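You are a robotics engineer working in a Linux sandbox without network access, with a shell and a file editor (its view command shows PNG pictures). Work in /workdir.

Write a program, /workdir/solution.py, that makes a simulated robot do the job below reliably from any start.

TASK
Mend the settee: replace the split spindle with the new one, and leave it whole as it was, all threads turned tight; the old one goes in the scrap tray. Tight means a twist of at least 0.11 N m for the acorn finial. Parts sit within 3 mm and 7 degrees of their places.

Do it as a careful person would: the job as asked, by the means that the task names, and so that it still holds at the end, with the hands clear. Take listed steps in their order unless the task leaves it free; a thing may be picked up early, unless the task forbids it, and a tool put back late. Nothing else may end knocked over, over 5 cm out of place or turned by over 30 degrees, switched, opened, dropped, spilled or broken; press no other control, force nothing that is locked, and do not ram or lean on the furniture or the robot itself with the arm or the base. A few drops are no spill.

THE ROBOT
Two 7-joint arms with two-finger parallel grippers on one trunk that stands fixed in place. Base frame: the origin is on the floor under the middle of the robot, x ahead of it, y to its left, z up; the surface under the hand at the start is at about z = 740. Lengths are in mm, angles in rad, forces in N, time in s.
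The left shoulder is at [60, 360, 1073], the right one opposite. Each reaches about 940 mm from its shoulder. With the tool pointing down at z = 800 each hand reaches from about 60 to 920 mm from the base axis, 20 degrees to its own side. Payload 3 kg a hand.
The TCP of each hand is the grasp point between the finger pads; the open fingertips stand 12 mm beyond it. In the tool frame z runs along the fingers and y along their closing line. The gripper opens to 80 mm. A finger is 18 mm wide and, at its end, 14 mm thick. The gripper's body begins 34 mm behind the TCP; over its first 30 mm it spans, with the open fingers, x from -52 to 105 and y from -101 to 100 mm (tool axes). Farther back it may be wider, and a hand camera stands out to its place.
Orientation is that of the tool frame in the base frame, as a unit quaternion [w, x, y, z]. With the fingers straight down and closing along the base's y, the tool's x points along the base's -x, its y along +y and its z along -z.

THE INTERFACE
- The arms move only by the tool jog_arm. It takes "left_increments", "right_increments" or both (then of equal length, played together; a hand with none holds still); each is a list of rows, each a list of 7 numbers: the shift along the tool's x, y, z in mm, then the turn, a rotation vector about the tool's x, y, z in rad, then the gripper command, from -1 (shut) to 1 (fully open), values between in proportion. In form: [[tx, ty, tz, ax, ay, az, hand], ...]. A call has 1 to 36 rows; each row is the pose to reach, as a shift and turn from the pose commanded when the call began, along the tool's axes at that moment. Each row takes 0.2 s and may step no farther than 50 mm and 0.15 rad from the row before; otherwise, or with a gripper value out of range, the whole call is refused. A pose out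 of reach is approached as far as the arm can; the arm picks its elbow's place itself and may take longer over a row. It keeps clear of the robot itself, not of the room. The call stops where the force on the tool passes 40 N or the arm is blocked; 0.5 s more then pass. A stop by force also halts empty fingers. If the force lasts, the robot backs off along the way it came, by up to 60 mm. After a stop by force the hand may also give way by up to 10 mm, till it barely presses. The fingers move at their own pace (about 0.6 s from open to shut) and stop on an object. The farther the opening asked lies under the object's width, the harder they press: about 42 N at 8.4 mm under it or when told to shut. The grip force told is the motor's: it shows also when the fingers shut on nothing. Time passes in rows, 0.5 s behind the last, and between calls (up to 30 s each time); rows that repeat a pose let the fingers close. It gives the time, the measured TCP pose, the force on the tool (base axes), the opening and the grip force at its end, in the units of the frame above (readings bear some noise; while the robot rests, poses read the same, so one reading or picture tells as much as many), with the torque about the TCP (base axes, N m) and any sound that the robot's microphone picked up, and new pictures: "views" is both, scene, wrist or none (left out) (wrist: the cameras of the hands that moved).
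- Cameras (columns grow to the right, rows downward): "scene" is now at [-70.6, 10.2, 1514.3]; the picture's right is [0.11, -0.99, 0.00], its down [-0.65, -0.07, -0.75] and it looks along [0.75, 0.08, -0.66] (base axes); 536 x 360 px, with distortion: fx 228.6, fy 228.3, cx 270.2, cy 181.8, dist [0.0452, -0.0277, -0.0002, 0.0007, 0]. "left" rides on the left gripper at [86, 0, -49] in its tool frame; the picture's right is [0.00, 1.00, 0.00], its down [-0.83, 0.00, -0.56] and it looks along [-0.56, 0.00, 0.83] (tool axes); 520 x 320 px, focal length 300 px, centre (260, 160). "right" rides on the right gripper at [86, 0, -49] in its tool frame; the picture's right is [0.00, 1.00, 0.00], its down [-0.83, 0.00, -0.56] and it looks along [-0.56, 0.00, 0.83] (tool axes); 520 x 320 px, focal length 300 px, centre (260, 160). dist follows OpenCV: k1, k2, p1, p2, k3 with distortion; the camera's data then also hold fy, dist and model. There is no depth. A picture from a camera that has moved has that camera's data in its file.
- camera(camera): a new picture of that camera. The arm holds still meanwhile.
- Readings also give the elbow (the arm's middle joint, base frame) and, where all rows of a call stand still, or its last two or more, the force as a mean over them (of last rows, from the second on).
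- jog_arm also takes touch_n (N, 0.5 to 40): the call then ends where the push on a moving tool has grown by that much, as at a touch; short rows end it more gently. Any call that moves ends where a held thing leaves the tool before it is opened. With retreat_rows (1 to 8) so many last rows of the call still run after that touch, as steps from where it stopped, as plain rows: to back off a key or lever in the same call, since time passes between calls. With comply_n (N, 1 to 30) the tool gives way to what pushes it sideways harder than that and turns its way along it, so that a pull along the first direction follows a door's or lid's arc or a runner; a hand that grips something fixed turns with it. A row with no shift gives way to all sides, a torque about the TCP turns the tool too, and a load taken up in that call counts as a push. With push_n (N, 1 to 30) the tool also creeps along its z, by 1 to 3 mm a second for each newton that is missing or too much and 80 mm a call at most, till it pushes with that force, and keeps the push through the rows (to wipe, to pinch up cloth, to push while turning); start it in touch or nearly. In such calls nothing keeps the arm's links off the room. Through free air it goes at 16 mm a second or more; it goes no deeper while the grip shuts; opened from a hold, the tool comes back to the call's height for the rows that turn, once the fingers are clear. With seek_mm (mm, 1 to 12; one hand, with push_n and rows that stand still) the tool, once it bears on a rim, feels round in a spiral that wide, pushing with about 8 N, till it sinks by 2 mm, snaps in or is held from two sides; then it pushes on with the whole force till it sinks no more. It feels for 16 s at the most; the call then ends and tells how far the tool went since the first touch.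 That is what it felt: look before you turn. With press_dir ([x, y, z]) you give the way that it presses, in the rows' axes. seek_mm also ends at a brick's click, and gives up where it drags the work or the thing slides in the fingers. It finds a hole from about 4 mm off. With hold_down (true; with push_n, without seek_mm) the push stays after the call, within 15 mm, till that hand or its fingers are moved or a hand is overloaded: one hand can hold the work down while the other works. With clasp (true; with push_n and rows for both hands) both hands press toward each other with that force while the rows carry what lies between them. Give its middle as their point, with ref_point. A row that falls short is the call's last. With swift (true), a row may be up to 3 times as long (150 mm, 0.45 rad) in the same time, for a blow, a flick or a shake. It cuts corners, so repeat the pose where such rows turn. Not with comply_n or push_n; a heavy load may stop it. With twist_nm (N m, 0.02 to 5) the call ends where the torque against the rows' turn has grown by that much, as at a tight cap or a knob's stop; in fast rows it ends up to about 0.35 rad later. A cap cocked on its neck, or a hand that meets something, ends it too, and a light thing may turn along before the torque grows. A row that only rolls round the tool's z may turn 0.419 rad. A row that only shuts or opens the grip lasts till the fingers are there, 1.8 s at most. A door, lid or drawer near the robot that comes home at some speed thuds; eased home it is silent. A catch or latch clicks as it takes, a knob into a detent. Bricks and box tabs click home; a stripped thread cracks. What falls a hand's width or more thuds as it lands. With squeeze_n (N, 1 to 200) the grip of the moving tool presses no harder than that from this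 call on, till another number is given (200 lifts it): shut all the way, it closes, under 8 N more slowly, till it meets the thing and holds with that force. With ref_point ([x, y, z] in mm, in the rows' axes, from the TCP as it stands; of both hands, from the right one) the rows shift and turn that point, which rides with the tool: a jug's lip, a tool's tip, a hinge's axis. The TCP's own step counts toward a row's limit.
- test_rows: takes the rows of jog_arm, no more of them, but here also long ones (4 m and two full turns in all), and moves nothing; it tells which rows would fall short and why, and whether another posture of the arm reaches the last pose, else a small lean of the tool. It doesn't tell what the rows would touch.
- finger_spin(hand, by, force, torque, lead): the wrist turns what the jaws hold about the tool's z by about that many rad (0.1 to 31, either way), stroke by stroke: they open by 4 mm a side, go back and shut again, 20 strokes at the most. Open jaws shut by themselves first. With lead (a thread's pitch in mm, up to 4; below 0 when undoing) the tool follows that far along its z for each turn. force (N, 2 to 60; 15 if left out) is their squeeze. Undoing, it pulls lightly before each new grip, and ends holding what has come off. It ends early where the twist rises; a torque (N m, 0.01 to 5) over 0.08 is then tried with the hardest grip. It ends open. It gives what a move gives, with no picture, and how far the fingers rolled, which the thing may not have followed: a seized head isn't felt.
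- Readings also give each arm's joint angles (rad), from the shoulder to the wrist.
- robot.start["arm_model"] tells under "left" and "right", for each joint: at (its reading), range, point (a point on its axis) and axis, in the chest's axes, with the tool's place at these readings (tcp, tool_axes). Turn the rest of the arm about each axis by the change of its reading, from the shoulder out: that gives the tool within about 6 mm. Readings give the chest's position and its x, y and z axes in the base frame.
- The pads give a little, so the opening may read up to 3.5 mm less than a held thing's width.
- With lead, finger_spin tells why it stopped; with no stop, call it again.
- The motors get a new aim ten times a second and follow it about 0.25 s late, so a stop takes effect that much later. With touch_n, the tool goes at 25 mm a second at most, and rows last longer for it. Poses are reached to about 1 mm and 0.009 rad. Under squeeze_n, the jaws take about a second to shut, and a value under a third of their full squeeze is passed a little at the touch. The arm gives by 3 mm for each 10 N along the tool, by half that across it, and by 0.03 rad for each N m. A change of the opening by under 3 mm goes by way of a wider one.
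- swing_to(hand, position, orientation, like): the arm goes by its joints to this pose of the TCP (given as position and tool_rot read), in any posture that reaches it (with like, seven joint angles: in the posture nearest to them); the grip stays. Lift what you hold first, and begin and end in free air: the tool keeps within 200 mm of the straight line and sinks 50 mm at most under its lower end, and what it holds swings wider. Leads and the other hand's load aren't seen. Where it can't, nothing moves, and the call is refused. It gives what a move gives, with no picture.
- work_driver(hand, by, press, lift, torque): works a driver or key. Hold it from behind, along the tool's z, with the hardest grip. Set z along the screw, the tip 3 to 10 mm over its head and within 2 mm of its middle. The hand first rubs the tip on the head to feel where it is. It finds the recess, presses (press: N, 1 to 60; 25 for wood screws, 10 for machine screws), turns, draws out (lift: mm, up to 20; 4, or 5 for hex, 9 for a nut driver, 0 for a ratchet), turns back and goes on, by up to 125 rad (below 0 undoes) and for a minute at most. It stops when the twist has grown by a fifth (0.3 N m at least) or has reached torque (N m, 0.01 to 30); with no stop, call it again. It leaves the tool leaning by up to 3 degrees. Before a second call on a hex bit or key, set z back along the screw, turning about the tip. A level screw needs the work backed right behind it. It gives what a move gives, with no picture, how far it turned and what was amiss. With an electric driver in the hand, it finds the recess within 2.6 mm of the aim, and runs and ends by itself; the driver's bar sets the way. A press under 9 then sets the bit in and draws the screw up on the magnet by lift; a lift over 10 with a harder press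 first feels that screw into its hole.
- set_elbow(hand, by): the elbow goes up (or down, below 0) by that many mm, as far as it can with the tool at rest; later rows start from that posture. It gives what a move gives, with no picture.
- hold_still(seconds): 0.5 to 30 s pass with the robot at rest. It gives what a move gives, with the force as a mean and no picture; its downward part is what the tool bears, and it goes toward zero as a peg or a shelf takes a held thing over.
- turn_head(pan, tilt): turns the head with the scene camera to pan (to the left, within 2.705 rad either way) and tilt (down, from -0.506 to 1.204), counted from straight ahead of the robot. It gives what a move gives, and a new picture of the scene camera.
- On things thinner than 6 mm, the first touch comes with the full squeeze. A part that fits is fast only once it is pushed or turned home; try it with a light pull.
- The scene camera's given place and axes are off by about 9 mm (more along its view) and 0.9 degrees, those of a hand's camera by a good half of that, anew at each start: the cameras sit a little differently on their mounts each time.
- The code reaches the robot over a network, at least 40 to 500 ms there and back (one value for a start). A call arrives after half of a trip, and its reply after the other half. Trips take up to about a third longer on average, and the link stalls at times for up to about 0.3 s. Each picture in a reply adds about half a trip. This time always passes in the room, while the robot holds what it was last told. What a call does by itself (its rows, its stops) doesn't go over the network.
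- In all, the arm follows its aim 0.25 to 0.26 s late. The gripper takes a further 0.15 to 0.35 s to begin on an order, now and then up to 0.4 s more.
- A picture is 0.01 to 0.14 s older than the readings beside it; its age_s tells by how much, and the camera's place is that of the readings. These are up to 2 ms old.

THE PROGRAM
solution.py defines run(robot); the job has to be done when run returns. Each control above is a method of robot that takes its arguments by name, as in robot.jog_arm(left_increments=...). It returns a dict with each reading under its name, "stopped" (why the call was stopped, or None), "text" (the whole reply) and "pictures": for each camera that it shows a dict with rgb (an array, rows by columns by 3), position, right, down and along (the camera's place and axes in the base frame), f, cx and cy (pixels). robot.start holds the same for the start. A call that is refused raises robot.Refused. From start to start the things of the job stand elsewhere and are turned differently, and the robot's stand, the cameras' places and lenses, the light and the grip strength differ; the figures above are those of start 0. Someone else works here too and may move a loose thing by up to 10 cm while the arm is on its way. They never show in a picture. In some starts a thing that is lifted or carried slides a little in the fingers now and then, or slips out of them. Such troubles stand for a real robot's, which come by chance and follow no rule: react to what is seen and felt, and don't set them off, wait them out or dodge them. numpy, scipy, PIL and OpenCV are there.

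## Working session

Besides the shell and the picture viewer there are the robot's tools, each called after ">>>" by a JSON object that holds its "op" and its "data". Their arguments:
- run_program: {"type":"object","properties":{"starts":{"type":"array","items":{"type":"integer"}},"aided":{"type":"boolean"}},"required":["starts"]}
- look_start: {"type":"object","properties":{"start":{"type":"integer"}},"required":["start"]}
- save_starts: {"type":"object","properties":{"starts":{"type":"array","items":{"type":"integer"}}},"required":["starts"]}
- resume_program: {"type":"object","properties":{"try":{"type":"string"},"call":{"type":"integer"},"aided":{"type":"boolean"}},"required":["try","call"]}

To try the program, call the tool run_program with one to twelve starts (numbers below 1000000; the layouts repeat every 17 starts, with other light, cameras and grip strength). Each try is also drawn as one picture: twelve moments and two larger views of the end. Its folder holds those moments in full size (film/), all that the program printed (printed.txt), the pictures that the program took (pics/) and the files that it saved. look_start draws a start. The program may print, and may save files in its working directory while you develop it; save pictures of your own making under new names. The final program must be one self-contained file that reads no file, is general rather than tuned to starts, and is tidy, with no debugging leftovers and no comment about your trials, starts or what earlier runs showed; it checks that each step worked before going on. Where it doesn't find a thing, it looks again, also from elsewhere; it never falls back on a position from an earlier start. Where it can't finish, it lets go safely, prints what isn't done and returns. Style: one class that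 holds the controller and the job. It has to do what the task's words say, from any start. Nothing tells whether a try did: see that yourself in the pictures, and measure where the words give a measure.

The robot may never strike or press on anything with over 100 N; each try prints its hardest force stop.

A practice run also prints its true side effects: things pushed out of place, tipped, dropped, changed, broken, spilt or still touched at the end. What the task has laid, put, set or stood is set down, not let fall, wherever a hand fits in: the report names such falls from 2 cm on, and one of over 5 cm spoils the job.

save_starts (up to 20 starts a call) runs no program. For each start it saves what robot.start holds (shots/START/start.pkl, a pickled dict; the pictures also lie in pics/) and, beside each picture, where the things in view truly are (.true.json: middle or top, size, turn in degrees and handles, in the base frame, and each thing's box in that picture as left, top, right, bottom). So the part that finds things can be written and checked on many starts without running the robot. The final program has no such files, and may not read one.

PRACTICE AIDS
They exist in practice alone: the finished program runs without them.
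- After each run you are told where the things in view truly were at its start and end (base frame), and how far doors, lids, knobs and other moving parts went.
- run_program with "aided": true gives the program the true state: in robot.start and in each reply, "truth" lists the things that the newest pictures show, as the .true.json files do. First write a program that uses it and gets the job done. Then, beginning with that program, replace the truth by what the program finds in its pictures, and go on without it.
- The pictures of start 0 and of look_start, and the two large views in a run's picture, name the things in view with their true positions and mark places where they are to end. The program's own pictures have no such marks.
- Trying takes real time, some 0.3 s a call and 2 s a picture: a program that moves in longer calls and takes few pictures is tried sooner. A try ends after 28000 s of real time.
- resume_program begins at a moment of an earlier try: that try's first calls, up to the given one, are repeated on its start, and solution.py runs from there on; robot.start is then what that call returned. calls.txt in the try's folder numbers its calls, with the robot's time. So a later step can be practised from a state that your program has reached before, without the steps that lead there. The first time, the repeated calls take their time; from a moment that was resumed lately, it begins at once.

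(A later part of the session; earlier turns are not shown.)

```bash
cd /workdir; cat src/d_vision.py src/e_arm.py
```

```text
# ---------------------------------------------------------------------------- pictures

View = namedtuple("View", "camera rgb tone cues pose focal centre dist blinds")


def colour_cues(rgb):
    """Maps, from 0 to 1, of blue, yellow, wood, paper, dark lines, bare table and all but that."""
    rgb = cv2.GaussianBlur(rgb, (0, 0), 0.7) + 8
    greyish = np.ptp(rgb, axis=2) < 0.3 * rgb.max(2)
    cast = np.median(unit(rgb[greyish]), axis=0) if greyish.any() else np.ones(3)
    red, green, blue = np.moveaxis(rgb / cast, 2, 0)
    chroma = (blue - red) / (blue + red)
    light = rgb.mean(2)
    bright = np.log(light / np.median(light))
    shade = 1 - light / cv2.morphologyEx(light, cv2.MORPH_CLOSE, np.ones((17, 17)))
    busy = np.max([np.abs(chroma) / 0.06, shade / 0.12, np.abs(bright) / 0.45], axis=0)
    cues = {"blue": (chroma - 0.07) / 0.09,
            "yellow": np.minimum(-chroma - 0.25, (green - blue) / (green + blue) - 0.17) / 0.1,
            "wood": (-chroma - 0.08) / 0.12,
            "paper": np.minimum(bright / 0.5, 2 - np.abs(chroma) / 0.08),
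            "dark": shade / 0.5,
            "bare": 2 - busy,
            "busy": busy - 1}
    return {name: np.clip(cue, 0, 1).astype(np.float32) for name, cue in cues.items()}


def make_view(camera, picture, blinds=()):
    """A picture with its camera's data; blinds are pieces that block the sight."""
    rgb = picture["rgb"].astype(np.float32)
    axes = np.column_stack([picture["right"], picture["down"], picture["along"]])
    return View(camera, rgb, rgb[..., 2] - rgb[..., 0], colour_cues(rgb),
                frame(picture["position"], Rotation.from_matrix(axes).as_matrix()),
                np.array([picture["f"], picture.get("fy", picture["f"])]),
                np.array([picture["cx"], picture["cy"]]) - 0.5,
                np.array(picture.get("dist", np.zeros(5)), float), list(blinds))


def project(view, points):
    """The pixels of points; those behind the camera fall far outside the picture."""
    local = (np.asarray(points, float) - view.pose[:3, 3]) @ view.pose[:3, :3]
    flat = local[..., :2] / np.maximum(local[..., 2:], 1e-3)
    if view.dist.any():
        r2 = np.minimum((flat ** 2).sum(-1, keepdims=True), 2.5)
        flat = flat * (1 + view.dist[0] * r2 + view.dist[1] * r2 ** 2 + view.dist[4] * r2 ** 3)
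    return flat * view.focal + view.centre


def rays(view, pixels):
    """The directions in which pixels look."""
    flat = (np.asarray(pixels, float).reshape(-1, 2) - view.centre) / view.focal
    if view.dist.any():
        flat = cv2.undistortPoints(flat[:, None], np.eye(3), view.dist)[:, 0]
    return np.column_stack([flat, np.ones(len(flat))]) @ view.pose[:3, :3].T


def in_picture(view, pixels, border=0):
    rows, columns = view.tone.shape
    return ((pixels >= border) & (pixels <= np.array([columns, rows]) - 1 - border)).all(-1)


def sample(image, pixels):
    return ndimage.map_coordinates(image, [pixels[..., 1], pixels[..., 0]], order=1, mode="nearest")


def first_hits(eye, ways, pieces):
    """For each ray, the number of the piece that it meets first (or -1), and how far along."""
    which, depth = np.full(len(ways), -1), np.full(len(ways), np.inf)
    for number, piece in enumerate(pieces):
        R = piece.pose[:3, :3]
        local = ways @ R + 1e-12
        start = np.broadcast_to((eye - piece.pose[:3, 3]) @ R, local.shape)
        a, b = (piece.shape.low - start) / local, (piece.shape.high - start) / local
        enter, leave = np.minimum(a, b).max(1), np.maximum(a, b).min(1)
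        near = np.flatnonzero((enter < leave) & (enter > 0) & (enter < depth))
        along = enter[near, None] + (leave - enter)[near, None] * np.linspace(0, 1, 20)
        inside = piece.shape.holds(start[near, None] + along[..., None] * local[near, None])
        met = np.where(inside, along, np.inf).min(1)
        nearer = met < depth[near]
        which[near[nearer]], depth[near[nearer]] = number, met[nearer]
    return which, depth


@lru_cache(None)
def body_of(name):
    return vertices([Piece(name, *part) for part in PARTS[name]])


def right_way_up(name, grasp):
    """A grasp on a part; the end of a spindle that is nearer the fingertips counts as its foot."""
    return frame(R=turn(x=np.pi)) @ grasp if "spindle" in name and grasp[2, 2] > 0 else grasp


def attitudes(name):
    """How a turned part can rest on a level surface: the height of its origin, and its turn."""
    tilts, headings = (FINIAL_TILTS, COMPASS) if "finial" in name else ((0, np.pi / 2), COMPASS / 2)
    turns = [np.eye(3)] + [turn(z=a) @ turn(y=tilt) for tilt, a in product(tilts[1:], headings)]
    return [(-(body_of(name) @ R[2]).min(), R) for R in turns]


def touchdowns(name, grasp, ways):
    """Tool poses, one for each (heading, lean), in which a held part touches down on the origin."""
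    poses = [tool_at((0, 0, 0), *way) for way in ways]
    bodies = [apply(pose @ inv(grasp), body_of(name)) for pose in poses]
    return np.array([frame(-np.append(body.mean(0)[:2], body[:, 2].min())) @ pose
                     for pose, body in zip(poses, bodies)])


def vertices(pieces):
    return np.vstack([apply(piece.pose, piece.shape.rings.reshape(-1, 3)) for piece in pieces])


def covered(view, pieces):
    """A mask of the pixels that the pieces and the view's blinds cover, with a small margin."""
    mask = np.zeros(view.tone.shape, np.uint8)
    for piece in list(pieces) + view.blinds:
        corners = vertices([piece])
        if ((corners - view.pose[:3, 3]) @ view.pose[:3, 2]).min() > 1:
            hull = cv2.convexHull(np.clip(project(view, corners), -9e3, 9e3).astype(np.int32))
            cv2.fillConvexPoly(mask, hull, 1)
    return cv2.dilate(mask, np.ones((9, 9))) > 0


def sweep(views, marks, places, turns, known=()):
    """The best score of the marks at each place, and the turn that gives it.

    Pixels covered by the known pieces have no say.
    """
    sums = np.zeros((2, len(marks), len(turns), len(places)), np.float32)
    for view in views:
        free = np.pad(~covered(view, known), 1)
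        for m, (cue, _, points) in enumerate(marks):
            maps = np.array([np.pad(view.cues[cue], 1) * free, free])
            for t, R in enumerate(turns):
                pixels = project(view, places + (points @ R.T)[:, None]) + 1.5
                column, row = np.clip(pixels, 0, np.array(free.shape[::-1]) - 1).astype(int).T
                sums[:, m, t] += maps[:, row, column].mean(2)
    scores = np.tensordot([weight for _, weight, _ in marks], sums[0] / (sums[1] + 0.3), 1)
    return scores.max(0), np.array(turns)[scores.argmax(0)]


def peaks(views, marks, places, turns, known=(), count=1):
    """The best scores of a sweep, well apart from each other, each with its pose."""
    scores, best_turns = sweep(views, marks, places, turns, known)
    found = []
    for _ in range(count):
        k = scores.argmax()
        found.append((scores[k], frame(places[k], best_turns[k])))
        scores[norm(places - places[k], axis=1) < 50] = -np.inf
    return found


def rim_edges(piece, eye):
    """The mesh edges that lie on a piece's outline, as pairs of vertex numbers."""
    rings = piece.shape.rings
    eye = (eye - piece.pose[:3, 3]) @ piece.pose[:3, :3]
    normals = np.cross(np.roll(rings, -1, 1)[:-1] - rings[:-1], rings[1:] - rings[:-1])
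    faces = np.vstack([eye[2] < rings[:1, :, 2], ((eye - rings[:-1]) * normals).sum(-1) > 0,
                       eye[2] > rings[-1:, :, 2]])
    number = np.arange(rings[..., 0].size).reshape(rings.shape[:2])
    around = faces[:-1] != faces[1:]
    upward = (faces != np.roll(faces, 1, 1))[1:-1]
    return np.vstack([np.column_stack([number[around], np.roll(number, -1, 1)[around]]),
                      np.column_stack([number[:-1][upward], number[1:][upward]])])


def outline(view, pieces, spacing=2.5):
    """Points on the model's visible colour edges.

    Each has its mesh edge, its share along that, its pixel, the outward normal there,
    the number of its piece, and the sign of the step in tone from outside to inside.
    """
    eye = view.pose[:3, 3]
    starts = np.cumsum([0] + [piece.shape.rings[..., 0].size for piece in pieces])
    found = [rim_edges(piece, eye) + start for piece, start in zip(pieces, starts)]
    edges = np.vstack(found)
    owner = np.repeat(np.arange(len(pieces)), [len(part) for part in found])
    corners = vertices(pieces)
    span = np.diff(project(view, corners[edges]), axis=1)[:, 0]
    total = np.cumsum(np.minimum(norm(span, axis=1), 900))
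    marks = np.arange(spacing / 2, total[-1], spacing)
    k = np.searchsorted(total, marks)
    share = ((total[k] - marks) / np.diff(total, prepend=0)[k])[:, None]
    pixels = project(view, corners[edges[k, 0]] * share + corners[edges[k, 1]] * (1 - share))
    keep = in_picture(view, pixels, 4)
    k, share, pixels = k[keep], share[keep], pixels[keep]
    normals = unit(span[k]) @ [[0, 1], [-1, 0]]
    beside = pixels + np.array([-3.0, -0.8, 0.8, 3.0])[:, None, None] * normals
    scene = list(pieces) + view.blinds
    hits = first_hits(eye, rays(view, beside), scene)[0].reshape(4, -1)
    flip = hits[1] != owner[k]
    normals[flip], hits[:, flip] = -normals[flip], hits[::-1, flip]
    paint = np.array([piece.paint for piece in scene] + [PLAIN])[hits]
    keep = ((hits[1] == owner[k]) & (paint[1] != paint[2]) & (paint != HIDDEN).all(0)
            & (paint[0] == paint[1]) & (paint[2] == paint[3]))
    return (edges[k][keep], share[keep], pixels[keep], normals[keep], owner[k][keep],
            np.sign(paint[1] - paint[2])[keep])


def edge_offsets(view, pixels, normals, signs, reach):
    """How far out along each normal the expected step in tone lies, and how strong it is."""
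    steps = np.arange(-reach - 3, reach + 3.1, 0.5)
    line = pixels[:, None] + steps[:, None] * normals[:, None]
    across = (normals @ [[0, 1], [-1, 0]])[:, None]
    tone = sum(sample(view.tone, line + side * across) for side in (-1, 0, 1)) / 3
    slope = -2 * signs[:, None] * ndimage.gaussian_filter1d(tone, 1.6, axis=1, order=1)
    merit = slope * np.exp(-0.5 * (steps / reach) ** 2)
    k = merit[:, 6:-6].argmax(1) + 6
    before, peak, after = (slope[np.arange(len(k)), k + side] for side in (-1, 0, 1))
    nudge = np.clip(0.5 * (before - after) / np.minimum(before - 2 * peak + after, -1e-6), -1, 1)
    real = peak + 0.05 * np.abs(peak) >= np.maximum(before, after)
    return steps[k] + 0.5 * nudge, np.where(real, peak, 0)


Fit = namedtuple("Fit", "x found expected")


def fit_model(build, spread, reaches):
    """Find the numbers x, each within about its spread of 0, for which the model matches.

    build(x) gives the pieces and the views.  The result counts, for each name of a piece,
    the outline points that were expected and those that were found.
    """
    def misfits(x):
        pieces, views = build(x)
        corners, out = vertices(pieces), []
        for view, (edges, share, normals, seen) in zip(views, matches):
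            points = corners[edges[:, 0]] * share + corners[edges[:, 1]] * (1 - share)
            out.append(((project(view, points) - seen) * normals).sum(1))
        return np.concatenate(out)

    x = np.zeros(len(spread))
    for reach in reaches:
        (pieces, views), matches, strengths, names = build(x), [], [], []
        for view in views:
            edges, share, pixels, normals, owner, signs = outline(view, pieces)
            offset, strength = edge_offsets(view, pixels, normals, signs, reach)
            matches.append((edges, share, normals, pixels + offset[:, None] * normals))
            strengths.extend(strength)
            names.extend(pieces[number].name for number in owner)
        trust = np.clip((np.array(strengths) - 2.5) / 8, 0, 1)
        for _ in range(3):
            miss = misfits(x)
            slopes = np.column_stack([misfits(x + 0.01 * step) - miss
                                      for step in np.diag(spread)]) / 0.01
            weight = trust / (1 + (miss / (0.3 * reach)) ** 2) / (0.5 * reach) ** 2
            x = x - spread * np.linalg.solve((slopes.T * weight) @ slopes + np.eye(len(x)),
                                             slopes.T @ (weight * miss) + x / spread)
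    good = (np.array(strengths) > 3.5) & (np.abs(misfits(x)) < 1.5)
    return Fit(x, Counter(name for name, found in zip(names, good) if found), Counter(names))


def match(fit, *names):
    """The share of the named things' outline that was found."""
    return sum(fit.found[name] for name in names) / (sum(fit.expected[name] for name in names) + 5)


# ---------------------------------------------------------------------------- the arms

HANDS = ("left", "right")
CAMERA_AT, CAMERA_DIP = np.array([86.0, 0.0, -49.0]), 0.9725    # the dip with the fingers down
PALM = np.vstack([lattice([-14, 14], np.linspace(-89, 89, 11), [-48, -70, -91], [14]),
                  lattice([-39], [-6, 6], [-52, -72], [13]),
                  lattice([0], [-62, 62], [-128], [34]),
                  [(90, 0, -58, 24), (55, 0, -65, 20), (0, 0, -135, 50), (0, 0, -210, 55)]])
FINGER = np.array([(-3, 7, 5, 7), (3, 7, 5, 7), (0, 9, -6, 10), (0, 12, -17, 12), (0, 14, -28, 13)])
HAND_BULK = (plank((-12, 12), (-55, 55), (-34, 12)), plank((-52, 112), (-30, 30), (-110, -34)),
             plank((-30, 30), (-103, 103), (-165, -34)), lathe((-330, 65), (-100, 65)))
FOREARM_RADII = (65, 65, 65, 65, 56, 52, 52)     # five balls from elbow to wrist, two beside that
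TRUNK = plank((-300, 95), (-320, 320), (0, 1120))
SLAB = plank((-500, 500), (-500, 500), (-100, 0))      # a table top through the origin
HAND_SWEEP = lathe((-300, 120), (12, 120))      # the room that a hand needs to roll in


def other_hand(hand):
    return HANDS[hand == "left"]


def hand_balls(opening):
    """Balls (x, y, z, radius) that cover a hand, in its tool frame."""
    finger = FINGER + (0, opening / 2, 0, 0)
    return np.vstack([PALM, finger, finger * (1, -1, 1, 1)])


def balls_of(pieces):
    """Balls that cover turned pieces."""
    return np.array([(*apply(piece.pose, (0, 0, z)), r) for piece in pieces
                     for r, _, z in piece.shape.rings[:, 0]]).reshape(-1, 4)


def gaps(centres, radii, pieces):
    """How far each ball stays from the nearest piece."""
    nearest = np.full(centres.shape[:-1], np.inf)
    for piece in pieces:
        low, high, rounding = piece.shape.low, piece.shape.high, piece.shape.rounding
        out = np.abs(apply(inv(piece.pose), centres) - (low + high) / 2) - (high - low) / 2
        aside = norm(np.maximum(out[..., :2] + rounding, 0), axis=-1) - rounding
        nearest = np.minimum(nearest, np.hypot(np.maximum(aside, 0), np.maximum(out[..., 2], 0)))
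    return nearest - radii


def hand_gaps(poses, opening, pieces):
    """How far a hand stays from some pieces, in each of some tool poses."""
    balls = hand_balls(opening)
    centres = np.array([apply(pose, balls[:, :3]) for pose in poses])
    return gaps(centres, balls[:, 3], pieces).min(1)


def hand_pieces(pose):
    return [Piece("hand", shape, HIDDEN, pose) for shape in HAND_BULK]


def viewpoint(target, distance, heading, dip):
    """The tool pose whose camera looks at a point along a heading, so far below the horizon."""
    along = turn(z=heading) @ (np.cos(dip), 0, -np.sin(dip))
    return tool_at(target - distance * along, heading, CAMERA_DIP - dip) @ frame(-CAMERA_AT)


def rolls(angle, lead, grip):
    """Rows that roll the tool about its z and go along it by the lead with each turn."""
    return [[0, 0, lead * a / (2 * np.pi), 0, 0, a, grip]
            for a in np.linspace(0, angle, int(abs(angle) / 0.415) + 2)[1:]]


def forward(model, q):
    """Joint points, joint axes and tool poses for a batch of joint angles (chest frame)."""
    R, t = np.tile(np.eye(3), (len(q), 1, 1)), np.zeros((len(q), 3))
    points, axes = [], []
    for j, (point, axis) in enumerate(zip(np.array(model["point"]), unit(model["axis"]))):
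        points.append(R @ point + t)
        axes.append(R @ axis)
        R = R @ Rotation.from_rotvec(np.outer(q[:, j] - model["at"][j], axis)).as_matrix()
        t = points[-1] - R @ point
    tools = np.tile(np.eye(4), (len(q), 1, 1))
    tools[:, :3, :3], tools[:, :3, 3] = R @ np.array(model["tool_axes"]).T, R @ model["tcp"] + t
    return np.stack(points, 1), np.stack(axes, 1), tools


def inverse(model, poses):
    """Elbow-up joint angles for a batch of tool poses (chest frame), and their ease.

    The ease is the angle left to the nearest limit or singular posture; -1 out of reach.
    """
    low, high = np.array(model["range"]).T
    bearing = heading_of((poses[:, :3, 3] - model["point"][0]).T)
    heading = heading_of(poses[:, :2, 1].T) - np.pi / 2
    sense, middle = np.sign(model["axis"][0][2]), (low[6] + high[6]) / 2
    q = np.tile([0.0, 0.2, 0.0, 1.7, 0.0, 1.2, 0.0], (len(poses), 1))
    q[:, 0], q[:, 6] = bearing * sense, middle + wrap((bearing - heading) * sense - middle)
    for step in range(36):
        points, axes, tools = forward(model, q)
        twist = Rotation.from_matrix(poses[:, :3, :3] @ tools[:, :3, :3].transpose(0, 2, 1))
        error = np.hstack([(poses - tools)[:, :3, 3] / 400, twist.as_rotvec()])
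        J = np.concatenate([np.cross(axes, tools[:, None, :3, 3] - points) / 400, axes], 2)
        solver = J @ inv(J.transpose(0, 2, 1) @ J + 1e-3 * np.eye(6))
        pull = -q * [0.0, 0.0, 0.5, 0.0, 0.08, 0.0, 0.0] * (step < 28)
        move = pull + np.einsum("nji,ni->nj", solver, error - np.einsum("nji,nj->ni", J, pull))
        q = np.clip(q + np.clip(move, -0.3, 0.3), low + 0.05, high - 0.05)
    low[3], high[3], low[5] = 0.5, 2.88, 0.12
    ease = np.minimum(q - low, high - q).min(1)
    return q, np.where(norm(error, axis=1) < 3e-3, ease, -1)
```

```bash
cd /workdir; cat src/f_control.py
```

```text
# ---------------------------------------------------------------------------- the job

TABLE = 740.0
HOMES = {hand: tool_at((400, -500 * sign, 1160), 0.85 * sign) for hand, sign in SIDES.items()}
HOVER = 60          # the hand waits this far from a grasp while it takes its last look
CLUTTER = 40        # the height allowed for things on the table that are not in the model
BERTH = 28          # the room kept around everything while travelling
REACH = 775         # from the shoulder, with the fingers straight down over a finial
WOUND = 2.55        # the wrist rolls this far to either side in a stroke
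TIGHT = 0.135       # N m, with a margin over the twist that the finials need
LOAD = 1.8          # N, far more than a loose part weighs and about half of the settee
ATTEMPTS = 6        # at each step
SWUNG = 0.9         # the arm rest stands aside by this angle
BYPASS = np.array([(*(corner * (SEAT_HALF + margin)), height)       # ways round the settee
                   for corner in lattice([-1, 0, 1], [-1, 0, 1]) if corner.any()
                   for margin, height in ((60, 285), (90, 205), (150, 145))])

# Spreads: how far a thing may be from where it is thought to be (shifts, then turns).
SLID = (6, 6, 0, 0, 0, 0.04)
RISEN = (0, 0, 3, 0, 0, 0)
HINGED = (0.5, 0.5, 2, 0.05, 0.02, 0.1)
LEANING = (0.5, 0.5, 0, 0.02, 0.02, 0)
GRIPPED = (2, 0.3, 2, 0, 0.03, 0)
MOUNT = (4, 4, 4, 0.01, 0.01, 0.01)


class Mender:
    """The controller of both arms, a model of the things on the table, and the job."""

    def __init__(self, robot):
        self.robot, self.now = robot, robot.start
        self.arms = robot.start["arm_model"]
        self.aims = {hand: self.tool(hand) for hand in HANDS}
        self.grips = {hand: 1.0 for hand in HANDS}
        self.hand = "right"         # the one that is at work
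        self.holder = None          # the other one, while it holds the settee down
        self.table = TABLE
        self.poses = {}             # of each known thing on its parent, and of the cameras' mounts
        self.parents = {}           # for each known thing: "settee", a hand, or None for the table
        self.sign = 0               # the side of the split spindle
        self.arm_rest = self.bobbin = self.finial = self.far_finial = self.socket = None
        self.first_place = None     # where the settee belongs
        self.failures = 0           # of the step under way; each makes the choices more varied
        self.chance = np.random.default_rng(0)
        self.sheet = []             # the instruction sheet behind the work, as an obstacle
        self.clutter = {}           # for each loose part, the places of unknown things near it
        self.bumps = []             # grasps on the way to which the hand met something

    # ------------------------------------------------------------------------ moving

    def call(self, control, **arguments):
        self.now = getattr(self.robot, control)(**arguments)
        return self.now["stopped"]

    def tool(self, hand):
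        w, x, y, z = self.now[f"{hand}_tool_rot"]
        return frame(self.now[f"{hand}_position"], Rotation.from_quat([x, y, z, w]).as_matrix())

    def opening(self, hand):
        return self.now[f"{hand}_opening"]

    def chest(self):
        return frame(self.now["chest position"], np.transpose(self.now["chest axes"]))

    def from_shoulder(self, hand, point):
        return point - apply(self.chest(), self.arms[hand]["point"][0])

    def solve(self, hand, poses):
        return inverse(self.arms[hand], inv(self.chest()) @ np.reshape(poses, (-1, 4, 4)))

    def play(self, rows, **options):
        """Run rows of the working hand; False if they were stopped or fell short."""
        hand = self.hand
        stopped = self.call("jog_arm", **{f"{hand}_increments": np.array(rows).tolist()}, **options)
        arrived = not stopped and "out of reach" not in self.now["text"]
        self.aims[hand] = self.aims[hand] @ nudge(rows[-1][:6]) if arrived else self.tool(hand)
        self.grips[hand] = rows[-1][6]
        return arrived

    def glide(self, *poses, step=30, **options):
        """Move the tool in straight lines through the poses; False if it was stopped."""
        path = [self.aims[self.hand]]
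        for pose in poses:
            start, move = path[-1], change(path[-1], pose)
            count = int(max(norm(move[:3]), norm(move[3:]) * 250) / step) + 1
            path += [start @ nudge(move * k / count) for k in range(1, count + 1)]
        return all(self.play([[*change(self.aims[self.hand], pose), self.grips[self.hand]]
                              for pose in path[first:first + 36]], **options)
                   for first in range(1, len(path), 36))

    def settle(self, pose):
        """Move to a pose, and work off what the arm falls short by."""
        for _ in range(4):
            if not self.glide(pose, step=15):
                raise RuntimeError("the hand was stopped on its way")
            error = change(pose, self.tool(self.hand))
            if norm(error[:3]) < 0.6 and norm(error[3:]) < 0.006:
                return
            self.aims[self.hand] = pose @ nudge(0.6 * error)

    def grip(self, opening):
        self.play([[0, 0, 0, 0, 0, 0, opening / 40 - 1]])

    def weigh(self):
        """The load that the tool bears, as the mean of several readings."""
        loads = []
        for _ in range(6):
            self.call("hold_still", seconds=0.8)
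            loads.append(-self.now[f"{self.hand}_wrist_force"][2])
        return np.mean(loads)

    def wrist(self):
        """How far the wrist is rolled about the tool's z, from the middle of its range."""
        model = self.arms[self.hand]
        sense = np.sign(np.dot(model["axis"][6], model["tool_axes"][2]))
        return sense * (self.now[f"{self.hand}_joint angles"][6] - np.mean(model["range"][6]))

    def roll(self, angle, lead=PITCH, **options):
        """Turn the shut fingers clockwise, following a thread; False if that was stopped."""
        return self.play(rolls(angle, lead, -1), **options)

    def regrip(self, wrist):
        """Loosen the fingers round a finial, wind the wrist to an angle, and shut them again."""
        rows = [[0, 0, 0, 0, 0, 0, 0]] + rolls(wrist - self.wrist(), 0, 0)
        if not self.play(rows + [[*rows[-1][:6], -1]]) or not 23 < self.opening(self.hand) < 30:
            raise RuntimeError("the fingers did not close on the finial")

    def room(self, hand, q, balls, obstacles):
        """The tool poses at some joint angles, and the gap of each ball of the hand and forearm."""
        points, axes, tools = forward(self.arms[hand], q)
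        forearm = np.hstack([np.linspace(points[:, 3], points[:, 5], 5, axis=1),
                             points[:, 5:6] + axes[:, 5:6] * [[-78], [78]]])
        forearm, tools = apply(self.chest(), forearm), self.chest() @ tools
        centres = balls[:, :3] @ tools[:, :3, :3].transpose(0, 2, 1) + tools[:, None, :3, 3]
        radii = np.append(balls[:, 3], FOREARM_RADII)
        return tools, gaps(np.hstack([centres, forearm]), radii, obstacles)

    def rate(self, hand, options, opening, costs, without=(), clutter=0, least=1.5, switch=0.2):
        """The costs of options, each a run of tool poses; infinite where the hand can't follow."""
        options = np.array(options)
        count, length = options.shape[:2]
        q, ease = self.solve(hand, options)
        ease = ease.reshape(count, length).min(1)
        smooth = (np.abs(np.diff(q.reshape(count, length, 7), axis=1)) < 1.3).all((1, 2))
        able = (ease > 0.12) & smooth
        effort = np.full(count, np.inf)
        if able.any():
            gap = self.room(hand, q[np.repeat(able, length)], hand_balls(opening),
                            self.obstacles(hand, without, clutter))[1].reshape(able.sum(), -1)
            tight = (np.clip(1 - gap / (least + 20), 0, 1) ** 3).sum(1) / length
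            strain = np.clip(1 - ease[able] / 0.6, 0, 1) ** 2
            effort[able] = np.where(gap.min(1) > least, tight + 3 * strain, np.inf)
        across = np.maximum(SIDES[hand] * options[:, -1, 1, 3] - 100, 0) / 150
        return (costs + effort + across + switch * (hand != self.hand)
                + 0.4 * self.failures * self.chance.random(count))

    def choose(self, options, opening, costs=0.0, hands=None, **limits):
        """Put the hand to work that has the cheapest option, and give that option's number."""
        hands = hands or self.free_hands()
        totals = np.array([self.rate(hand, options, opening, costs, **limits) for hand in hands])
        if not np.isfinite(totals).any():
            raise RuntimeError("no hand can get there")
        which, number = np.unravel_index(totals.argmin(), totals.shape)
        self.use(hands[which])
        return number

    def waypoints(self, goal):
        """The tool's pose, a goal, and poses that the journey between them may pass through."""
        ends, settee = [self.tool(self.hand), goal], self.poses.get("settee", np.eye(4))
        poses = ends + [tool_at((480, -150 * SIDES[self.hand], 1170), 0)]
        for end in ends:
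            away = [end[:3, 3] - settee[:3, 3], -self.from_shoulder(self.hand, end[:3, 3])]
            slants = unit(unit(np.multiply(away, (1, 1, 0))) + UP)
            poses += [frame(distance * way) @ end for distance in (50, 130, 250)
                      for way in (UP, -end[:3, 2], *slants)]
        if not self.held():
            return poses + [HOMES[self.hand]]
        places = apply(settee, BYPASS)
        return poses + [frame(place, end[:3, :3]) for end in ends for place in places]

    def carry_costs(self, starts, ends):
        """The risk in carrying a part between places: far, high and over the settee are worse."""
        way = apply(inv(self.where("settee")), np.linspace(starts, ends, 20))
        over = (np.abs(way[..., :2]) < SEAT_HALF + 28).all(-1)
        return norm(ends - starts, axis=-1) / 200 * (way[..., 2] / 150 + 8 * over).mean(0)

    def route(self, goal):
        """Joint angles and tool poses to swing through, clear of everything, up to a goal."""
        hand, poses = self.hand, np.array(self.waypoints(goal))
        held = [piece._replace(pose=inv(poses[0]) @ piece.pose)
                for piece in self.pieces(self.held())]
        balls = np.vstack([hand_balls(self.opening(hand)), balls_of(held)])
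        obstacles = self.obstacles(hand, self.held(), CLUTTER)
        q, ease = self.solve(hand, poses)
        if ease[1] < 0:
            raise RuntimeError("the place is out of reach")
        q[0] = self.now[f"{hand}_joint angles"]
        margins = self.room(hand, q, balls, obstacles)[1].min(1) - 2
        usable = (ease > 0.1) & (margins > min(*margins[:2], BERTH))
        usable[:2] = True
        poses, q, needs = poses[usable], q[usable], np.minimum(margins[usable], BERTH)
        needs[2:] = BERTH

        @lru_cache(None)
        def leg(a, b):
            way = np.linspace(q[a], q[b], int(np.abs(q[a] - q[b]).max() / 0.05) + 8)
            tools, gap = self.room(hand, way, balls, obstacles)
            return tools[:, :3, 3], gap.min(1)

        def passable(widening, berth, a, b):
            path, gap = leg(a, b)
            need = np.minimum(needs[a] + widening * norm(path - path[0], axis=1),
                              needs[b] + widening * norm(path - path[-1], axis=1))
            bulge = norm(path - np.linspace(path[0], path[-1], len(path)), axis=1).max()
            return ((gap >= np.minimum(need, berth)).all() and bulge < 180
                    and path[:, 2].min() > path[[0, -1], 2].min() - 35)

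        places = poses[:, :3, 3]
        costs = norm(q[:, None] - q, axis=2) + norm(places[:, None] - places, axis=2) / 200 + 1
        if held:
            costs += self.carry_costs(places[:, None], places)
        for widening, berth in ((0.08, BERTH), (0.025, BERTH), (0, BERTH), (0, BERTH / 2)):
            way = cheapest_way(costs, partial(passable, widening, berth))
            if way:
                return [(q[k], poses[k]) for k in way[1:]]
        raise RuntimeError("there is no free way for the arm")

    def go(self, goal):
        """Travel to a pose in free air."""
        if (np.abs(change(self.tool(self.hand), goal)) > (1, 1, 1, 0.01, 0.01, 0.01)).any():
            for q, pose in self.route(goal):
                if not self.swing_to(q, pose):
                    raise RuntimeError(self.now["stopped"] or "the hand fell short")

    def swing_to(self, q, pose):
        """Go to a pose by the joints, or else by rows along the same way; False if stopped."""
        x, y, z, w = Rotation.from_matrix(pose[:3, :3]).as_quat().tolist()
        try:
            stopped = self.call("swing_to", hand=self.hand, position=pose[:3, 3].tolist(),
                                orientation=[w, x, y, z], like=q.tolist())
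        except self.robot.Refused:
            way = np.linspace(self.now[f"{self.hand}_joint angles"], q, 12)[1:-1]
            return self.glide(*self.chest() @ forward(self.arms[self.hand], way)[2], pose)
        self.aims[self.hand] = self.tool(self.hand)
        return not stopped

    def free_hands(self):
        return [self.hand] if self.holder or self.held() else HANDS

    def use(self, hand):
        """Change over to a hand, if the other one is free to go home."""
        if hand != self.hand and hand in self.free_hands():
            self.go(HOMES[self.hand])
            self.hand = hand

    # ------------------------------------------------------------------------ the model

    def base_of(self, parent, poses):
        return self.tool(parent) if parent in HANDS else poses.get(parent, np.eye(4))

    def where(self, name, poses=None):
        poses = poses or self.poses
        return self.base_of(self.parents[name], poses) @ poses[name]

    def note(self, name, pose, parent=None):
        """Record a thing's pose (base frame), and what it moves with."""
        self.poses[name], self.parents[name] = inv(self.base_of(parent, self.poses)) @ pose, parent

    def held(self):
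        return [name for name, parent in self.parents.items() if parent == self.hand]

    def fitted(self):
        return ["settee"] + [name for name, parent in self.parents.items() if parent == "settee"]

    def pieces(self, names, poses=None):
        places = {name: self.where(name, poses) for name in names}
        return [Piece(name, shape, paint, place @ offset) for name, place in places.items()
                for shape, paint, offset in PARTS[name]]

    def others(self, names, poses=None):
        return self.pieces([name for name in self.parents if name not in names], poses)

    def obstacles(self, hand, without=(), clutter=0):
        """The known things, the table, the trunk, the other hand and the unknown room around."""
        wide, tall = (-3000, 3000), (0, self.table + 255)
        blocks = [TRUNK, plank(wide, wide, (0, self.table + clutter) if self.parents else tall)]
        if self.parents:
            corners = vertices(self.others([]))
            low, high = corners.min(0), corners.max(0)
            blocks.append(plank((high[0] + (160 if self.sheet else 75), 3000), wide, tall))
            for margin, heights in ((200, (0, self.table + 110)), (400, tall)):
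                blocks += [plank(wide, (high[1] + margin, 3000), heights),
                           plank(wide, (-3000, low[1] - margin), heights)]
        other = self.tool(other_hand(hand)) if hand == self.hand else HOMES[self.hand]
        return (self.others(without) + self.sheet + hand_pieces(other)
                + [Piece("room", block, HIDDEN, np.eye(4)) for block in blocks])

    # ------------------------------------------------------------------------ looking

    def picture(self, camera=None):
        camera = camera or self.hand
        picture, blinds = self.robot.camera(camera=camera)["pictures"][camera], []
        if camera in HANDS:
            span = self.opening(camera) / 2 + np.array([-2, 32])
            blinds = [Piece("finger", plank((-12, 12), side * span, (-45, 14)), HIDDEN,
                            self.tool(camera)) for side in (-1, 1)]
        if self.holder:
            blinds += hand_pieces(self.tool(other_hand(camera)))
        return make_view(f"{camera} camera", picture, blinds)

    def look(self, target, distance, heading, dip):
        """A picture of a point, from as near to the wished viewpoint as the hand gets."""
        tweaks = lattice([0, 0.3, 0.7], [0, -0.4, 0.4, -0.9, 0.9, -1.5, 1.5],
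                         [0, -0.2, -0.55, 0.25, 0.55])
        poses = [viewpoint(target, distance * (1 + far), heading + aside,
                           np.clip(dip + down, 0.15, 1.5)) for far, aside, down in tweaks]
        eyes = np.array([apply(pose, CAMERA_AT) for pose in poses])
        hidden = first_hits(eyes, target - eyes, self.others(self.held()))[1] < 0.8
        costs = np.abs(tweaks) @ (2, 1, 2) + 1.5 * hidden
        self.go(poses[self.choose([[pose] for pose in poses], self.opening(self.hand), costs,
                                  without=self.held(), clutter=CLUTTER, least=BERTH, switch=20)])
        view = self.picture()
        return view._replace(blinds=view.blinds + [piece._replace(paint=HIDDEN)
                                                   for piece in self.pieces(self.held())])

    def look_around(self, target, distance, *angles):
        """Pictures from (heading, dip) pairs, the headings counted from the arm's own bearing."""
        bearing = heading_of(self.from_shoulder(self.hand, target))
        return [self.look(target, distance, bearing + aside, dip) for aside, dip in angles]

    def mounted(self, views, poses=None):
        poses = poses or self.poses
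        return [view._replace(pose=view.pose @ poses[view.camera]) for view in views]

    def refit(self, views, spreads, reaches=(14, 7, 4, 2)):
        """Correct the poses of things, or the mounts of cameras, by some views."""
        table = np.array(list(spreads.values()), float)
        absent = [name for name in self.held() if name not in spreads]

        def corrected(x):
            moves, poses = np.zeros_like(table), dict(self.poses)
            moves[table > 0] = x
            for name, move in zip(spreads, moves):
                T = poses[name]
                poses[name] = (T @ nudge(move) if self.parents.get(name) == "settee"
                               else frame(T[:3, 3] + move[:3], turn(*move[3:]) @ T[:3, :3]))
            return poses

        def build(x):
            poses = corrected(x)
            return self.others(absent, poses), self.mounted(views, poses)

        fit = fit_model(build, table[table > 0], reaches)
        self.poses = corrected(fit.x)
        return fit

    def likeliest(self, name, poses, views, spread):
        """Put a thing in the pose from which it fits some views best; the first one is favoured."""
        shares = []
        for pose in poses:
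            self.note(name, pose, self.parents[name])
            shares.append(match(self.refit(views, {name: spread}, (5, 2)), name))
        shares[0] += 0.15
        self.note(name, poses[np.argmax(shares)], self.parents[name])

    def search(self, views, marks, places, turns, without, count=1):
        return peaks(self.mounted(views), marks, places, turns,
                     self.others([*without, *self.held()]), count)

    def table_places(self, step):
        places = lattice(np.arange(260, 940, step), np.arange(-520, 520, step), [self.table])
        return places[gaps(places, 0, self.sheet) > 0]

    def overviews(self):
        """Fresh pictures: of the whole table, of parts of it, and of what is under the settee."""
        for hand in sorted(HANDS, key=lambda hand: hand != self.hand):
            self.use(hand)
            self.go(HOMES[self.hand])
        yield [self.picture(camera) for camera in ("scene", *HANDS)]
        for x, y in ((700, 0), (600, -250), (600, 250), (420, 0)):
            self.use("left" if y > 0 else "right")
            yield self.look_around(np.array([x, y, self.table]), 480, (-0.5, 1.1), (0.5, 1.3))
        if self.parents:
            yield [self.look_at_settee((0, 0, 15), 330, aside, 0.35) for aside in (-0.6, 0.6, 1.3)]
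```

```bash
cd /workdir; cat src/g_find.py
```

```text
    # ------------------------------------------------------------------------ finding things

    def follow_settee(self, views, spreads=None):
        """Fit the settee to wide views, with a search if it has moved far; False if that fails."""
        spreads, before = {"settee": SLID, **(spreads or {})}, dict(self.poses)
        for span in (0, 130):
            if span:
                places = places_around(before["settee"][:3, 3], span, 6.5)
                turns = [turn(z=a) for a in np.arange(72) * np.pi / 36]
                [(_, pose)] = self.search(views, SETTEE_MARKS, places, turns, self.fitted())
                self.note("settee", pose)
            if match(self.refit(views, spreads), "settee", "crest rail") > 0.6:
                was, found = before["settee"], self.poses["settee"]
                if self.first_place is not None and norm((found - was)[:3, 3]) > 35:
                    self.first_place = found @ inv(was) @ self.first_place      # someone moved it
                return True
            self.poses = dict(before)
        return False

    def find_settee(self):
        """Find the settee and calibrate both hand cameras on it; gives the views taken."""
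        self.poses = {f"{camera} camera": np.eye(4) for camera in ("scene", *HANDS)}
        self.parents, self.sheet = {}, []
        for views in self.overviews():
            [(score, pose)] = self.search(views, SETTEE_MARKS, self.table_places(16),
                                          [turn(z=a) for a in np.arange(24) * np.pi / 12], [])
            if score > 0.6:
                break
        else:
            raise RuntimeError("the settee is nowhere to be seen")
        self.note("settee", pose)
        for name, seat in SEATS.items():
            self.note(name, pose @ seat, "settee")
        standing, views = (6, 6, 3, 0, 0, 0.04), []
        for hand, sign in SIDES.items():
            self.use(hand)
            wide = self.look_around(apply(self.where("settee"), (0, 0, 130)), 350,
                                    (-0.6 * sign, 0.9), (0, 1.35), (0.8 * sign, 0.75))
            if not self.follow_settee(wide, {"settee": standing, f"{hand} camera": MOUNT}):
                raise RuntimeError("what was seen is not the settee")
            views += wide + [self.look_at_settee((105 * sign, 40, 200), 160, 0.4 * sign, 0.6),
                             self.look_at_settee((105 * sign, -30, 110), 170, 0.8 * sign, 0.35)]
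        fit = self.refit(views, {"settee": standing, "left camera": MOUNT, "right camera": MOUNT},
                         (6, 4, 2, 2))
        if match(fit, "settee", "crest rail") < 0.65:
            raise RuntimeError("the views of the settee do not agree")
        self.table = self.where("settee")[2, 3]
        return views

    def find_sheet(self, views):
        places = lattice(np.arange(650, 1100, 8), np.arange(-400, 600, 25), [self.table])
        [(score, pose)] = self.search(views, SHEET_MARKS, places,
                                      [turn(z=a) for a in np.arange(-5, 6) * 0.05], [])
        if score > 0.25:
            self.sheet = [Piece("sheet", SHEET, HIDDEN, pose @ frame((-10, 0, 0)) @ SHEET_LEAN)]

    def facing(self):
        """The heading of someone who stands before the settee."""
        return heading_of(self.where("settee")[:3, 1])

    def look_at_settee(self, point, distance, aside, dip):
        return self.look(apply(self.where("settee"), point), distance, self.facing() + aside, dip)

    def blueness(self, views, name):
        """How blue a spindle looks, where the views show it."""
        pieces, values = self.others([]), []
        for view in self.mounted(views):
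            pixels = project(view, apply(self.where(name), lattice([0], [0], range(-9, 10, 3))))
            pixels = pixels[in_picture(view, pixels, 3)]
            hits = first_hits(view.pose[:3, 3], rays(view, pixels), pieces + view.blinds)[0]
            own = [0 <= hit < len(pieces) and pieces[hit].name == name for hit in hits]
            values.extend(sample(view.cues["blue"], pixels[own]))
        if len(values) < 3:
            raise RuntimeError(f"the {name} is hidden")
        return np.mean(values)

    def find(self, name, views=None):
        """Find a loose thing: in the views given or near its last place, then anywhere."""
        if views is None:
            last = np.append(self.where(name)[:2, 3], self.table)
            self.nearer_hand(last)
            views = self.look_around(last, 380, (-0.4, 1.1), (0.5, 1.25))
        tried = []
        for seen in chain([views], self.overviews()):
            for score, guess in self.guesses(seen, name):
                if score > 0.2 and all(norm(guess[:3, 3] - place) > 30 for place in tried):
                    if self.examine(name, guess):
                        return
                    tried.append(guess[:3, 3])
        raise RuntimeError(f"the {name} is nowhere to be seen")

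    def guesses(self, views, name):
        """Scores and poses for a loose thing: the likeliest on the table, then one on the seat."""
        if name == "scrap tray":
            return self.search(views, TRAY_MARKS, self.table_places(8),
                               [turn(z=a) for a in np.arange(12) * np.pi / 12], [name], 3)
        seat = apply(self.where("settee"),
                     lattice(range(-114, 115, 6), range(-48, 49, 6), [SEAT_TOP]))
        on_table = self.search_part(views, name, self.table_places(6), 3)
        return ([guess for guess in on_table if guess[0] > on_table[0][0] - 0.35]
                + self.search_part(views, name, seat)[:1])

    def search_part(self, views, name, places, count=1):
        """Scores and poses, the best first, for a part that rests on one of some places."""
        support = "settee" if places[0, 2] > self.table + 50 else "scrap tray"
        return sorted((guess for height, R in attitudes(name) for guess in self.search(
            views, MARKS[name], places + height * UP, [R], [name, support], count)),
            key=lambda guess: -guess[0])

    def nearer_hand(self, point):
        self.use(min(HANDS, key=lambda hand: norm(self.from_shoulder(hand, point))
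                     + 100 * (hand != self.hand)))

    def examine(self, name, guess):
        """Take a closer look at what may be a loose thing, and note it; False if it is not."""
        self.nearer_hand(guess[:3, 3])
        self.note(name, guess)
        if name == "scrap tray":
            return self.follow_tray(self.look_around(guess[:3, 3], 340, (0, 1.3)))
        views = self.look_around(guess[:3, 3], 230, (-0.55, 0.75), (0, 1.35), (0.55, 0.75))
        found = self.follow_part(name, views)
        self.clutter[name] = self.clutter_around(self.foot_of(name), 150, views)
        return found

    def clutter_around(self, point, span, views):
        """The places near a point where the views agree that something unknown is on the table."""
        places = places_around(np.append(point[:2], self.table), span, 6)
        scores = sweep(self.mounted(views), CLUTTER_MARKS, places, [np.eye(3)], self.others([]))[0]
        return places[scores > 0.75]

    def follow_part(self, name, views):
        """Correct the place of a loose part, and how it rests; False if it is not about there."""
        guesses = self.search_part(views, name, places_around(self.foot_of(name), 36, 3))
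        share, best = 0, self.where(name)
        for score, pose in guesses:
            if share > 0.85 or score < max(guesses[0][0] - 0.25, 0.25):
                break
            self.note(name, pose)
            play = np.array([0.005, 0.005, 0.15]) * self.lies(name)
            found = match(self.refit(views, {name: (6, 6, 2, *play)}, (7, 4, 2)), name)
            if found > share:
                share, best = found, self.where(name)
        self.note(name, best)
        return share > 0.55

    def foot_of(self, name):
        """The point under a thing's origin, level with its lowest part."""
        return np.append(self.where(name)[:2, 3], vertices(self.pieces([name]))[:, 2].min())

    def lies(self, name):
        return abs(self.where(name)[2, 2]) < 0.9

    def follow_tray(self, views):
        """Correct the place of the tray by some views; False if it is not about there."""
        guess = self.where("scrap tray")
        turns = [turn(z=a) @ guess[:3, :3] for a in np.arange(-6, 7) * 0.05]
        [(score, pose)] = self.search(views, TRAY_MARKS, places_around(guess[:3, 3], 30, 2), turns,
                                      ["scrap tray"])
        if score > 0.35:
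            self.note("scrap tray", pose)
        return score > 0.35

    def free_spots(self, name):
        """Bare places on the table, near the settee, where a part can wait; the best first."""
        middle = apply(self.where("settee"), (100 * self.sign, -120, 0))
        views = self.mounted(self.look_around(middle, 480, (-0.4, 1.2), (0.4, 1.35)))
        places = places_around(middle, 270, 30)
        bare = sweep(views, SPOT_MARKS, places, [np.eye(3)], self.others([]))[0]
        apart = gaps(places + 20 * UP, 0, self.others([name]))
        good = (bare > bare.max() - 0.12) & (bare > 0.6) & (apart > 80)
        if not good.any():
            raise RuntimeError(f"there is no free place for the {name}")
        costs = (self.carry_costs(self.where(name)[:3, 3], places)
                 - 5 * bare - np.minimum(apart, 140) / 60)
        return places[good][np.argsort(costs[good])[:90]]

    def survey(self):
        views = self.find_settee()
        blue = {word: self.blueness(views, f"{word} spindle") for word in SIDES}
        split, sound = sorted(blue, key=blue.get)
        if blue[sound] - blue[split] < 0.4:
            raise RuntimeError("it is unclear which spindle is split")
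        self.sign, self.socket = SIDES[split], SEATS[f"{split} spindle"]
        self.arm_rest, self.bobbin = f"{split} arm rest", f"{split} bobbin"
        self.finial, self.far_finial = f"{split} finial", f"{sound} finial"
        self.note("split spindle", self.where(f"{split} spindle"), "settee")
        del self.parents[f"{split} spindle"]
        self.first_place = self.where("settee")
        self.find_sheet(views)
        self.find("scrap tray", views)
        self.find("new spindle", views)
```

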